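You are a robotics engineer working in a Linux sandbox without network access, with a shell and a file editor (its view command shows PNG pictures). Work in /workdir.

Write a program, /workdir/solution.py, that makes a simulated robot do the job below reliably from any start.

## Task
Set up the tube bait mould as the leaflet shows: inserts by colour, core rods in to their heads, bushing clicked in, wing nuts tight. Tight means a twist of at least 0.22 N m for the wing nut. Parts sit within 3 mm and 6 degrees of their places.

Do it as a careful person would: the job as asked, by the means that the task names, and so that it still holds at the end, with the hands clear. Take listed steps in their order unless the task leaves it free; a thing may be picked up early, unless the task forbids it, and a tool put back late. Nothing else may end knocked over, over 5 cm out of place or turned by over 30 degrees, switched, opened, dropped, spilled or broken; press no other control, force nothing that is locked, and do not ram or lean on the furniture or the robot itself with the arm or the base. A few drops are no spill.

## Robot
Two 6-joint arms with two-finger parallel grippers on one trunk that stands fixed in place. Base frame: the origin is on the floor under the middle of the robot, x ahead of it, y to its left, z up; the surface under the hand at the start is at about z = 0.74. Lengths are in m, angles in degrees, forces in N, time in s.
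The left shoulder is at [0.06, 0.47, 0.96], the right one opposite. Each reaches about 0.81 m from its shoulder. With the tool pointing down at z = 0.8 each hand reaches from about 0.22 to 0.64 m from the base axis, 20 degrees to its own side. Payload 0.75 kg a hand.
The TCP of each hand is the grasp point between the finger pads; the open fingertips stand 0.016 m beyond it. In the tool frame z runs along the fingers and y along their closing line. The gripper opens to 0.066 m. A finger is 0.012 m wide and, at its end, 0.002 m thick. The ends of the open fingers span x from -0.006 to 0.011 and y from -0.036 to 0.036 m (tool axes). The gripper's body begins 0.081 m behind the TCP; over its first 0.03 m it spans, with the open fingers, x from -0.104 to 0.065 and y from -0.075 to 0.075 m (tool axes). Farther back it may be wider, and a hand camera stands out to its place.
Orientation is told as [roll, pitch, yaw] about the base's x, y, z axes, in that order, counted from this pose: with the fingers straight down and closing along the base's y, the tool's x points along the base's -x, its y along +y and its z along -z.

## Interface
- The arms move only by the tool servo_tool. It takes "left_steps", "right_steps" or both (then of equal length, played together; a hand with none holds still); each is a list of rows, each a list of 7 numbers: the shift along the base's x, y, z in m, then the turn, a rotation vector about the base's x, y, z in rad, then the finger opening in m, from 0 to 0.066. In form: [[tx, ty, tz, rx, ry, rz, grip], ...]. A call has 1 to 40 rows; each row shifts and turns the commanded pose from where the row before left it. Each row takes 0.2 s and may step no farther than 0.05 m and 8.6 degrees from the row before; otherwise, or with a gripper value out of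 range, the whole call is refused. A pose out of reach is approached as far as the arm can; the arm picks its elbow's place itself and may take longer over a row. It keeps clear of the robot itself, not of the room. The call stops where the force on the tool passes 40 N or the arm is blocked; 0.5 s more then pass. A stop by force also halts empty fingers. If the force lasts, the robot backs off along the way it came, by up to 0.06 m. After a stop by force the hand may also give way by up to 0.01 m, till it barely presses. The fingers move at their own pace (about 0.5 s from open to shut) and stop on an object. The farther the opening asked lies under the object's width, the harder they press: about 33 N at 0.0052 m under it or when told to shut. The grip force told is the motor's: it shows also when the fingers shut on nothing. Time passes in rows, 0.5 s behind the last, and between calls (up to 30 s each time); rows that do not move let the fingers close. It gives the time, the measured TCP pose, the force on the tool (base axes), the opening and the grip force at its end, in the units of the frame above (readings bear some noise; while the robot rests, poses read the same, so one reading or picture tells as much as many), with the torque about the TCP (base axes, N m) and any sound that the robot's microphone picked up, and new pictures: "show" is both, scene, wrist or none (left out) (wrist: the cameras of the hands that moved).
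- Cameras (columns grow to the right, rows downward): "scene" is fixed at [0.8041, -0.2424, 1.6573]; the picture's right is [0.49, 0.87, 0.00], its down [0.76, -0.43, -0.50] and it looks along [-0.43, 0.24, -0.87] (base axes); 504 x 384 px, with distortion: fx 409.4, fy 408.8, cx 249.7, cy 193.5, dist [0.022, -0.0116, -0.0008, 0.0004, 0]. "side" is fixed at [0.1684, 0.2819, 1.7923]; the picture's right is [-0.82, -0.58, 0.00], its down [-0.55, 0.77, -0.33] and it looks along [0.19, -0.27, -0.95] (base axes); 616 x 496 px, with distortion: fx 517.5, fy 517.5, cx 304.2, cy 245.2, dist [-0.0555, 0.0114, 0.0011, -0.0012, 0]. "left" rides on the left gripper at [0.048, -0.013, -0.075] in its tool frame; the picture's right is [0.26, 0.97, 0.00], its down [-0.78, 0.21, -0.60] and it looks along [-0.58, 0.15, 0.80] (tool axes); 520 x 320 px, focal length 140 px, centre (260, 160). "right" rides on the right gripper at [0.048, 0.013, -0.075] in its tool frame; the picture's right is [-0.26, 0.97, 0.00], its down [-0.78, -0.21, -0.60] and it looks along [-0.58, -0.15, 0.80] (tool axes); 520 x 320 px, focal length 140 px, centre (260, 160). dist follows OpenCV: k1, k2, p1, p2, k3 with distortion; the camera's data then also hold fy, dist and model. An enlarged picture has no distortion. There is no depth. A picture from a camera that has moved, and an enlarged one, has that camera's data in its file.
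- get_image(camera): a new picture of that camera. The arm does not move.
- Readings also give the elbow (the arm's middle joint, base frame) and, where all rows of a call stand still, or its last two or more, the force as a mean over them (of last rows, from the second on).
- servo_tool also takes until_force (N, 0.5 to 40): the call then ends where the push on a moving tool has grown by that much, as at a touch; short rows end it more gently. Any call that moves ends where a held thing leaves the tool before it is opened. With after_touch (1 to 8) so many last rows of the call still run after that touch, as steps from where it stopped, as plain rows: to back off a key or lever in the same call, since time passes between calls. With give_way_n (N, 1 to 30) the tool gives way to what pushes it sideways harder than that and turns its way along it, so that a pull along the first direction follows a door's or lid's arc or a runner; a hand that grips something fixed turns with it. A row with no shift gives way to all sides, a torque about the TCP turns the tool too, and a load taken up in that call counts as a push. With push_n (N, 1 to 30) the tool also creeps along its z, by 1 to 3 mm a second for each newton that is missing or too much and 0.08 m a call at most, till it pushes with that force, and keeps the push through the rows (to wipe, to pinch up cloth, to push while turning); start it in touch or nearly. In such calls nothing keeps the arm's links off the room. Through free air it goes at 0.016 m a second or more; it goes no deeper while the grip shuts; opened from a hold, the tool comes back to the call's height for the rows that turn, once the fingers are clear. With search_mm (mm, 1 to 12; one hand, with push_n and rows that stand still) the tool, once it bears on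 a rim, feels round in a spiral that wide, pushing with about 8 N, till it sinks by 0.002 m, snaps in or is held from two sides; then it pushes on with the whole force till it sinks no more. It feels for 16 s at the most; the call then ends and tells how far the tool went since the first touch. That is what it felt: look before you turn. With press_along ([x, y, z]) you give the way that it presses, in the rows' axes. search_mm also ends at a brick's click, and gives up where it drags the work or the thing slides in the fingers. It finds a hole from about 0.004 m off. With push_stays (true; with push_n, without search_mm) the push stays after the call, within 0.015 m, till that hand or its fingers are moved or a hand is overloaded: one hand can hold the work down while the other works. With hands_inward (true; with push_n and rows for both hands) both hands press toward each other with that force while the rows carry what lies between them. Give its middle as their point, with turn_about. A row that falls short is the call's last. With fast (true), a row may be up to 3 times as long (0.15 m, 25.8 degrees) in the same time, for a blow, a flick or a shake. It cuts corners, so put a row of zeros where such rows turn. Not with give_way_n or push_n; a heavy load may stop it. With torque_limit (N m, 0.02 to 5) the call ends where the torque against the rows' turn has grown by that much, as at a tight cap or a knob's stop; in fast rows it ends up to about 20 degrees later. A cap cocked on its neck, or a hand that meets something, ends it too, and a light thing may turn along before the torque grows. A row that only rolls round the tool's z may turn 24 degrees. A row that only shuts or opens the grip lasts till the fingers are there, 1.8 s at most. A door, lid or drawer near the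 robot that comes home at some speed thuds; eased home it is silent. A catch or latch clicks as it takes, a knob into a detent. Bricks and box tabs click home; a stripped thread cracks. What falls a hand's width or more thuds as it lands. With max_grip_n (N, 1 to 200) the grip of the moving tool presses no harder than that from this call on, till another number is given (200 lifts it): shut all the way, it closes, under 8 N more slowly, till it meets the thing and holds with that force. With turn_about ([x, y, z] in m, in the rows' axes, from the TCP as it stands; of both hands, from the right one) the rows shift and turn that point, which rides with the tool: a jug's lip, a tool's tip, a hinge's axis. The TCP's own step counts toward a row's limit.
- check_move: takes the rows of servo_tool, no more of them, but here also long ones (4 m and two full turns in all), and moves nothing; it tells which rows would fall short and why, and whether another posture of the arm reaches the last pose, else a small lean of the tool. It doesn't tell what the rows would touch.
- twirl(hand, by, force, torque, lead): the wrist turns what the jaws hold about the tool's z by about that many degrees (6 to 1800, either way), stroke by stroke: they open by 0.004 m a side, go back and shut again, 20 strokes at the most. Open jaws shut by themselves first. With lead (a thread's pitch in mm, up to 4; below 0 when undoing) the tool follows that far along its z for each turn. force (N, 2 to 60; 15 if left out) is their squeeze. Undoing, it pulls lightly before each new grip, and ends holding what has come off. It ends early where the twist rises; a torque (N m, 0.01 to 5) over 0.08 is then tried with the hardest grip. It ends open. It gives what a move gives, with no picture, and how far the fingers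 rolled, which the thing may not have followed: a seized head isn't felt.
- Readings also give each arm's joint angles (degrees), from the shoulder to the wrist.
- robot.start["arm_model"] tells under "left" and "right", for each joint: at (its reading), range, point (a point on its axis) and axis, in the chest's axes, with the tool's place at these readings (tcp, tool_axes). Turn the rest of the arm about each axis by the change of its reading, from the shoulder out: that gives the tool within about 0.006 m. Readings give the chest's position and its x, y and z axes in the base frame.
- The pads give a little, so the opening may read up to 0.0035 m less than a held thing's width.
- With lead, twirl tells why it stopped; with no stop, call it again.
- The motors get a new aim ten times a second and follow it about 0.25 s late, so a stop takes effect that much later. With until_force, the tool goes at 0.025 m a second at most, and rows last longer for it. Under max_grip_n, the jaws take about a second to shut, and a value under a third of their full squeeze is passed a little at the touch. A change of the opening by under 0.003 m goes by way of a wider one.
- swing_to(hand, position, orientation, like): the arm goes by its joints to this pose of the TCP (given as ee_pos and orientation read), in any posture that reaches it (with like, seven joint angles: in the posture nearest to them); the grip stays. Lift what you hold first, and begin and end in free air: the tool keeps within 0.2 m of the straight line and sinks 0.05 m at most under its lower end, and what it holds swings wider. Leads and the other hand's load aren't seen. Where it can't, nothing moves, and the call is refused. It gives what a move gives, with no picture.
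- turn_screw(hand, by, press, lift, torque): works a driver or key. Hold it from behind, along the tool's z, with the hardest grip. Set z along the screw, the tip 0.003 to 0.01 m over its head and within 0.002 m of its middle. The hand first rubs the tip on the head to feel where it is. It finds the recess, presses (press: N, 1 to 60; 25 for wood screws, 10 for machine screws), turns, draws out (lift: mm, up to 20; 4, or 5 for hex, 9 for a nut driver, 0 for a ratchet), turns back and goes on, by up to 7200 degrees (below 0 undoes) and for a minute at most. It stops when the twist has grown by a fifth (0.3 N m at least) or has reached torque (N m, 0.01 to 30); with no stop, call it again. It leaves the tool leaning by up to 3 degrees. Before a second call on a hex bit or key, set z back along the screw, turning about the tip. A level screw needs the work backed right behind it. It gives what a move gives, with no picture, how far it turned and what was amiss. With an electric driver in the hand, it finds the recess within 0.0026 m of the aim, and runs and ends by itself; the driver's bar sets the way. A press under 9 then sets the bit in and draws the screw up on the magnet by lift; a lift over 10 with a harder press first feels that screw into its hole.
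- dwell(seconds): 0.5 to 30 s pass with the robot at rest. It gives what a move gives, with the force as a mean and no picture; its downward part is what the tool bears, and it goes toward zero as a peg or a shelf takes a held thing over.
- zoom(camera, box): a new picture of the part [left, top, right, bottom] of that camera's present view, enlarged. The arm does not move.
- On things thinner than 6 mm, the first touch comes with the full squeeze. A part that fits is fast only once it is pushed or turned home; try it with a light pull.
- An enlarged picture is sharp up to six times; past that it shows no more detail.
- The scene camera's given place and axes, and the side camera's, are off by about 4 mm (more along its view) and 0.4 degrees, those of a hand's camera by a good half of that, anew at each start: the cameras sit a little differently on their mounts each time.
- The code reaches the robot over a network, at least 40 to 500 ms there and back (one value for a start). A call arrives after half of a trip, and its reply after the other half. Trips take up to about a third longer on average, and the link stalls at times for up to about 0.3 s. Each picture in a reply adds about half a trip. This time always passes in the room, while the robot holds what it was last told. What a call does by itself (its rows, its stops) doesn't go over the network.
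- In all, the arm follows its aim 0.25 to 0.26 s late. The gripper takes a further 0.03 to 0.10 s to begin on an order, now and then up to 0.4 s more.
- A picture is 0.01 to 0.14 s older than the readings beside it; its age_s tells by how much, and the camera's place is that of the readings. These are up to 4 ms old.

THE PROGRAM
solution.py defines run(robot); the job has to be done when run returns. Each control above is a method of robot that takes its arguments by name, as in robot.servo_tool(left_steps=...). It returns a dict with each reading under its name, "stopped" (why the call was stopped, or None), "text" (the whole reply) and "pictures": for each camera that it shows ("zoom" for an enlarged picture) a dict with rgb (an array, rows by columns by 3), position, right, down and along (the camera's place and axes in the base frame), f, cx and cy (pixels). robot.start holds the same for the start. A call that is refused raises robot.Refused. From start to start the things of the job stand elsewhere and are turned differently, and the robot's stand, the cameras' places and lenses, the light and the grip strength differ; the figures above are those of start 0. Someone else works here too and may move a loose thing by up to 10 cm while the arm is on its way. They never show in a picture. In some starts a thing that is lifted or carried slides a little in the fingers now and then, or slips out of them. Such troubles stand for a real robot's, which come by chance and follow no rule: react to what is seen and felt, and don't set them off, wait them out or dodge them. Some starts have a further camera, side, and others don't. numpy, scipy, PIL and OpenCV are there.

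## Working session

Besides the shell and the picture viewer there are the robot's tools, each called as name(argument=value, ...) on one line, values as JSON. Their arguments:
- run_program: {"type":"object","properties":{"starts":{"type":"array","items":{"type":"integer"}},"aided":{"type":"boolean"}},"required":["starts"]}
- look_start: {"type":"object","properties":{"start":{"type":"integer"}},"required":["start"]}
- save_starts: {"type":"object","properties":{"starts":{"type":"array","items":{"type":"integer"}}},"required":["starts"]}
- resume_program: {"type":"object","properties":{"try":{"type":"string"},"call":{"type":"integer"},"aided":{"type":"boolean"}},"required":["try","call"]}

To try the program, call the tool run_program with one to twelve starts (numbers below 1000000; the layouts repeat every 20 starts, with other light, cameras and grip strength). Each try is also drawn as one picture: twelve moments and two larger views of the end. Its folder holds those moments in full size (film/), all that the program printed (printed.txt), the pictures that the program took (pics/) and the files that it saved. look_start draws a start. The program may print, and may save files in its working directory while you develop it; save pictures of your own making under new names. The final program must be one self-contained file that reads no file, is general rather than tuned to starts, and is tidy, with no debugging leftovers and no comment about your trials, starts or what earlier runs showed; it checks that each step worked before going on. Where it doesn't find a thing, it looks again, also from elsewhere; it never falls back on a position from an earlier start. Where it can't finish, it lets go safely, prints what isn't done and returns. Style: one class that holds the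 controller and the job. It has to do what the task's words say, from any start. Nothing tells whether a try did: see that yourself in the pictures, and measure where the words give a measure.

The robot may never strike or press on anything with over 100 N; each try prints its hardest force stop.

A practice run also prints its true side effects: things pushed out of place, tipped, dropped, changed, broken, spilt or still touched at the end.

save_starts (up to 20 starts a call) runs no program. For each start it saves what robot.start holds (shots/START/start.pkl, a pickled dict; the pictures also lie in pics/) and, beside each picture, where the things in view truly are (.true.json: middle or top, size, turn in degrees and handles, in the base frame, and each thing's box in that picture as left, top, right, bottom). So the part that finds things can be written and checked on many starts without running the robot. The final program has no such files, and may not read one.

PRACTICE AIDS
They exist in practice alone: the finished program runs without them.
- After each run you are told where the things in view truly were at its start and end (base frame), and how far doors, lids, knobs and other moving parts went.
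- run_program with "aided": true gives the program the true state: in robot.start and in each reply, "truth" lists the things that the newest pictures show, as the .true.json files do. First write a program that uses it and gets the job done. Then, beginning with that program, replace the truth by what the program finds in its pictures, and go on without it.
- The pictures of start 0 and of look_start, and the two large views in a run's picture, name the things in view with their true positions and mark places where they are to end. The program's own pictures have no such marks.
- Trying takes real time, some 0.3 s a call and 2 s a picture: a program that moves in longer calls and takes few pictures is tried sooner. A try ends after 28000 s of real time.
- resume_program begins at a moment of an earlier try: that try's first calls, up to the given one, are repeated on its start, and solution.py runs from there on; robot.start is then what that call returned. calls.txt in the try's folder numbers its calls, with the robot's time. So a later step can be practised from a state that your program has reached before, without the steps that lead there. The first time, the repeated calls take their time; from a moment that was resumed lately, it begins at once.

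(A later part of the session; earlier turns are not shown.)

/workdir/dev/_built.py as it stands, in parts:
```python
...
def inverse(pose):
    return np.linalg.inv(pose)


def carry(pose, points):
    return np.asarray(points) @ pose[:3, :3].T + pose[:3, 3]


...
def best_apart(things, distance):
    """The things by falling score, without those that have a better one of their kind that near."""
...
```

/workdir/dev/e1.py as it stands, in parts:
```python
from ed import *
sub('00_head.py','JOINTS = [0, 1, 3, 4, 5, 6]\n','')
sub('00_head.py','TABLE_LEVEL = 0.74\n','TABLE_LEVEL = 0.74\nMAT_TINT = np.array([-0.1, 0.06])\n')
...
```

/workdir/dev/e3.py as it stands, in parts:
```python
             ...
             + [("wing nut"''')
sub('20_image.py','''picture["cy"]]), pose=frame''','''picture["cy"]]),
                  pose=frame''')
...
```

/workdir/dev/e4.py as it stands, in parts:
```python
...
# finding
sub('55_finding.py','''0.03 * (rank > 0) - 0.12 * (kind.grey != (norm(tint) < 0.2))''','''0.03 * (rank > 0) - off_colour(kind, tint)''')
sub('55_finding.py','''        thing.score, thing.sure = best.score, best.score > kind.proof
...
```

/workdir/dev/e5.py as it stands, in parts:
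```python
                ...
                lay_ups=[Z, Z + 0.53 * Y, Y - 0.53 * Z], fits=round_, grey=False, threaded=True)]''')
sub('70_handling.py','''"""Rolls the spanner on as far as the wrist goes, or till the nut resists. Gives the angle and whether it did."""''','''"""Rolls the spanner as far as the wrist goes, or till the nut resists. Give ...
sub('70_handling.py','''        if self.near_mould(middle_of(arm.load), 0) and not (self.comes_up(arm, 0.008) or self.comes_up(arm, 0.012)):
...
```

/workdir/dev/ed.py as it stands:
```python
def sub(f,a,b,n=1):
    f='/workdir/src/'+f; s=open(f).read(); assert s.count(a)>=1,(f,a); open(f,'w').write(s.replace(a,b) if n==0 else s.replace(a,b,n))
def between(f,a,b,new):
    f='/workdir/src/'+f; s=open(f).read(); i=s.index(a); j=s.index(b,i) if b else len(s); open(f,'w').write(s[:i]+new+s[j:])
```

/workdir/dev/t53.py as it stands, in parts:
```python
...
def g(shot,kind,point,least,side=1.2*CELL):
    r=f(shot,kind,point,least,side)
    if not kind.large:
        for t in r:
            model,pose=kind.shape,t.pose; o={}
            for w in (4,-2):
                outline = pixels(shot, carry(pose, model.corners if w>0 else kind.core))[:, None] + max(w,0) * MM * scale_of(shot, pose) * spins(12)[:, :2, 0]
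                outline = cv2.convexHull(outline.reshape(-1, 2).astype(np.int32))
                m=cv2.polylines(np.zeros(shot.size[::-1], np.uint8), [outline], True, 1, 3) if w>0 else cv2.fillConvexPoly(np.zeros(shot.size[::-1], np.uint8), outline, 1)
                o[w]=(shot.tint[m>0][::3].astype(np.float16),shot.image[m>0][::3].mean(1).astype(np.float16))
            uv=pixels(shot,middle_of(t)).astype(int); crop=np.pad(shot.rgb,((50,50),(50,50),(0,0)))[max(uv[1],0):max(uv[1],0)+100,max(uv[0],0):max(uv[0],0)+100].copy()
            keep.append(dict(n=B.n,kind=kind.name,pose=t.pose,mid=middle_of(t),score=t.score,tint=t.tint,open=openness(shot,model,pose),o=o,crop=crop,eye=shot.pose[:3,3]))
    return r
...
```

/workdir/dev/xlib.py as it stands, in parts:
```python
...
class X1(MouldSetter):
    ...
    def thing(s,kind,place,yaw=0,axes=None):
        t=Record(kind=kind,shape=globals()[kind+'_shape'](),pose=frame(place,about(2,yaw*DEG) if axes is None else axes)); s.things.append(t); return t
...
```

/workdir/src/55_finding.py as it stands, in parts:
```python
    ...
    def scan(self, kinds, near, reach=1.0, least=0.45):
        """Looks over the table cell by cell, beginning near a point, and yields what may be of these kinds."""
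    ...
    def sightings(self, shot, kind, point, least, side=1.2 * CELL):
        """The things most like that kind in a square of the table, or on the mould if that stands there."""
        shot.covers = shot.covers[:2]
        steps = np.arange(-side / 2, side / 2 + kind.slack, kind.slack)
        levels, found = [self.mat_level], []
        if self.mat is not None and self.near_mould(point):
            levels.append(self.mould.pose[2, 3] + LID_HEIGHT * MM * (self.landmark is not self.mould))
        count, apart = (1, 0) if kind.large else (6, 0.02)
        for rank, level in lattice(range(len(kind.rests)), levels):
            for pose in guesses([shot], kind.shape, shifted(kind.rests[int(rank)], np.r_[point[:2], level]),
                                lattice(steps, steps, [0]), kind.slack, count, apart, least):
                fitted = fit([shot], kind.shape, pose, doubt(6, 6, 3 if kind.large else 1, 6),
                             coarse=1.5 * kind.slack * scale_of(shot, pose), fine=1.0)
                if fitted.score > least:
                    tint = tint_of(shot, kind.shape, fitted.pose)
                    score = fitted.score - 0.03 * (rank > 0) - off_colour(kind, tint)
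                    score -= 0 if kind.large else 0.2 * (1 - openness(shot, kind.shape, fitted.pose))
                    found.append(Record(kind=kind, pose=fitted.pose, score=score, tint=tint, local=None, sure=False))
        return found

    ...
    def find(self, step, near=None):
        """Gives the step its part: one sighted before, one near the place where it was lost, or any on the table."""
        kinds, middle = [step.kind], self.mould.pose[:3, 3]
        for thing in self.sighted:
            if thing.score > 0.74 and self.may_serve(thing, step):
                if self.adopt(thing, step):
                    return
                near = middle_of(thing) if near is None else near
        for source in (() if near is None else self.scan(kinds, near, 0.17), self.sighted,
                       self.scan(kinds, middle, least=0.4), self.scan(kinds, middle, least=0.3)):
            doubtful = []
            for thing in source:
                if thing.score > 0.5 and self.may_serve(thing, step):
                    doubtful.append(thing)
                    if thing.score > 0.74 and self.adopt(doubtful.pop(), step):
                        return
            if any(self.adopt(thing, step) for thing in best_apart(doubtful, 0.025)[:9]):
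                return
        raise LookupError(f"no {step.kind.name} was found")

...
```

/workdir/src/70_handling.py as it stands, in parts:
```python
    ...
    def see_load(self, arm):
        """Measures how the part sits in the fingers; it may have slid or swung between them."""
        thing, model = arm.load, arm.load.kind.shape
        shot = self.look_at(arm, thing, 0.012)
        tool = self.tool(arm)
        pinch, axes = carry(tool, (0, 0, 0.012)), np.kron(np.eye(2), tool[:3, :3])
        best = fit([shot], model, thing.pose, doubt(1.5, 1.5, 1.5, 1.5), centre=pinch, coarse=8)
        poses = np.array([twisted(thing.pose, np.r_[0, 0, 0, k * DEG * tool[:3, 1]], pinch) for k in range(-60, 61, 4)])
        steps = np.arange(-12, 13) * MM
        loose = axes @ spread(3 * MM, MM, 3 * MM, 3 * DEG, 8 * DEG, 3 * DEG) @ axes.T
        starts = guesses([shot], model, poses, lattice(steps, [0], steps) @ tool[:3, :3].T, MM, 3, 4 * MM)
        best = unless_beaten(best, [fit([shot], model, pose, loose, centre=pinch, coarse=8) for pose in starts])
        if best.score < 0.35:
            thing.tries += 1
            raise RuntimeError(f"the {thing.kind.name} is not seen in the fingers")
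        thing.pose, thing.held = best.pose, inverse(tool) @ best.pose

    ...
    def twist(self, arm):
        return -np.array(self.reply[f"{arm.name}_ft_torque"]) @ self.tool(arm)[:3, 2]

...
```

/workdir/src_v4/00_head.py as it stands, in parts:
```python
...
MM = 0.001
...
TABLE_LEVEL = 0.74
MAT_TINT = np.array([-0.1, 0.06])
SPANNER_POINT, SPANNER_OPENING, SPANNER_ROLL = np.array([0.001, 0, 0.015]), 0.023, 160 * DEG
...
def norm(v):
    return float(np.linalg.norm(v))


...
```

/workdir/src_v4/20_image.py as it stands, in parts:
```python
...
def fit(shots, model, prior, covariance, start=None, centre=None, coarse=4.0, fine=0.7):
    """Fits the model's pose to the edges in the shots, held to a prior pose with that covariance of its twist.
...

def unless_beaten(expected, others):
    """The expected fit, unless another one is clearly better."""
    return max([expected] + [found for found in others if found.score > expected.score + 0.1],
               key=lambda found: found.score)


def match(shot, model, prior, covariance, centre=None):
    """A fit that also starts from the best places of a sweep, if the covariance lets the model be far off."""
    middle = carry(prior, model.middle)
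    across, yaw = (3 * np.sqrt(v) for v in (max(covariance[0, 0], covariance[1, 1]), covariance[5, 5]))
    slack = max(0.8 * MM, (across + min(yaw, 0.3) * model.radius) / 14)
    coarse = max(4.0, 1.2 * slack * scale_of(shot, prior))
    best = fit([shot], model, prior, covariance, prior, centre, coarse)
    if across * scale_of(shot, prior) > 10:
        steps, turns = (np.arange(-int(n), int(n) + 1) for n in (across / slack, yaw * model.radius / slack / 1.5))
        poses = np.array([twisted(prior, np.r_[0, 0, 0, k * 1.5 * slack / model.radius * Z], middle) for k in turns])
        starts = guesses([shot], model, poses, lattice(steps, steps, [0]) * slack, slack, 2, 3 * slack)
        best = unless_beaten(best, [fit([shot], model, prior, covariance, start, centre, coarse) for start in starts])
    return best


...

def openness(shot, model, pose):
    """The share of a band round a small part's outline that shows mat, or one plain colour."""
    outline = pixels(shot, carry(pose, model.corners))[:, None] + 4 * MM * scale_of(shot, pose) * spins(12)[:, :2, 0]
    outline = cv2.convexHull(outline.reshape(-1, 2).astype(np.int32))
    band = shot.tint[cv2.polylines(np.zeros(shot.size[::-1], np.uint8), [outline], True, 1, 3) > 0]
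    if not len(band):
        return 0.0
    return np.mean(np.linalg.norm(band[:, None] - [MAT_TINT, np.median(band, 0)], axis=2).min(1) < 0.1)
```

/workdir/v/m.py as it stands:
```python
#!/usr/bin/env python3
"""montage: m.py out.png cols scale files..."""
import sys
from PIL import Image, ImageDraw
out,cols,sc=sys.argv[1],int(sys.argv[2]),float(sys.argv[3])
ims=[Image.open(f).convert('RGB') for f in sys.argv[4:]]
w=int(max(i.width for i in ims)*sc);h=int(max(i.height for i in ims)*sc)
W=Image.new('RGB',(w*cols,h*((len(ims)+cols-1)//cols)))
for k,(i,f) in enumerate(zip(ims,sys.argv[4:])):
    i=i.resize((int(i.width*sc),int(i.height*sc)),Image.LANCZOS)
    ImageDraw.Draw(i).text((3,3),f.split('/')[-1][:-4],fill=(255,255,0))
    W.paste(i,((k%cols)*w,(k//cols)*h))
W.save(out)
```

```bash
cd /workdir/dev; python - <<'E'
from ed import *
sub('00_head.py','MAT_TINT = np.array([-0.1, 0.06])','MAT_TINT, TABLE_TINT = np.array([[-0.1, 0.06], [0.27, 0.16]])')
sub('20_image.py','''def openness(shot, model, pose):
    """The share of a band round a small part's outline that shows mat, or one plain colour."""''','''def openness(shot, model, pose, raised):
    """The share of a band round a small part's outline that shows mat and table, or what it is raised on."""''')
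sub('20_image.py','''    return np.mean(np.linalg.norm(band[:, None] - [MAT_TINT, np.median(band, 0)], axis=2).min(1) < 0.1)
''','''    grounds = [MAT_TINT, np.median(band, 0) if raised else TABLE_TINT]
    return np.mean((np.linalg.norm(band[:, None] - grounds, axis=2) < (0.085, 0.12)).any(1))
''')
sub('55_finding.py','''0.2 * (1 - openness(shot, kind.shape, fitted.pose))''','''0.25 * (1 - openness(shot, kind.shape, fitted.pose, level > levels[0]))''')
sub('55_finding.py','''                       self.scan(kinds, middle, least=0.4), self.scan(kinds, middle, least=0.3)):''','''                       *(self.scan(kinds, middle, least=least) for least in (0.4, 0.3, 0.3))):''')
sub('55_finding.py','if thing.score > 0.5 and self.may_serve','if thing.score > 0.42 and self.may_serve')
sub('55_finding.py','best_apart(doubtful, 0.025)[:9]','best_apart(doubtful, 0.025)[:16]')
sub('20_image.py','''def unless_beaten(expected, others):
    """The expected fit, unless another one is clearly better."""
    return max([expected] + [found for found in others if found.score > expected.score + 0.1],
               key=lambda found: found.score)
''','''def unless_beaten(expected, others, price=0.0):
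    """The expected fit, unless another one is clearly better, even with a price on each metre that it lies off."""
    def worth(found):
        return found.score - 0.1 - price * max(0.0, norm(found.twist[:3]) - 3 * MM)

    return max([expected] + [found for found in others if worth(found) > expected.score], key=worth)
''')
sub('70_handling.py','''        best = unless_beaten(best, [fit([shot], model, pose, loose, centre=pinch, coarse=8) for pose in starts])
''','''        best = unless_beaten(best, [fit([shot], model, pose, loose, centre=pinch, coarse=8) for pose in starts], 12)
''')
E
grep -n "unless_beaten" -A1 ../src/*.py | head -30
```

```text
../src/20_image.py:184:def unless_beaten(expected, others, price=0.0):
../src/20_image.py-185-    """The expected fit, unless another one is clearly better, even with a price on each metre that it lies off."""
--
../src/20_image.py:203:        best = unless_beaten(best, [fit([shot], model, prior, covariance, start, centre, coarse) for start in starts])
../src/20_image.py-204-    return best
--
../src/70_handling.py:49:        best = unless_beaten(best, [fit([shot], model, pose, loose, centre=pinch, coarse=8) for pose in starts], 12)
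../src/70_handling.py-50-        if best.score < 0.35:
```

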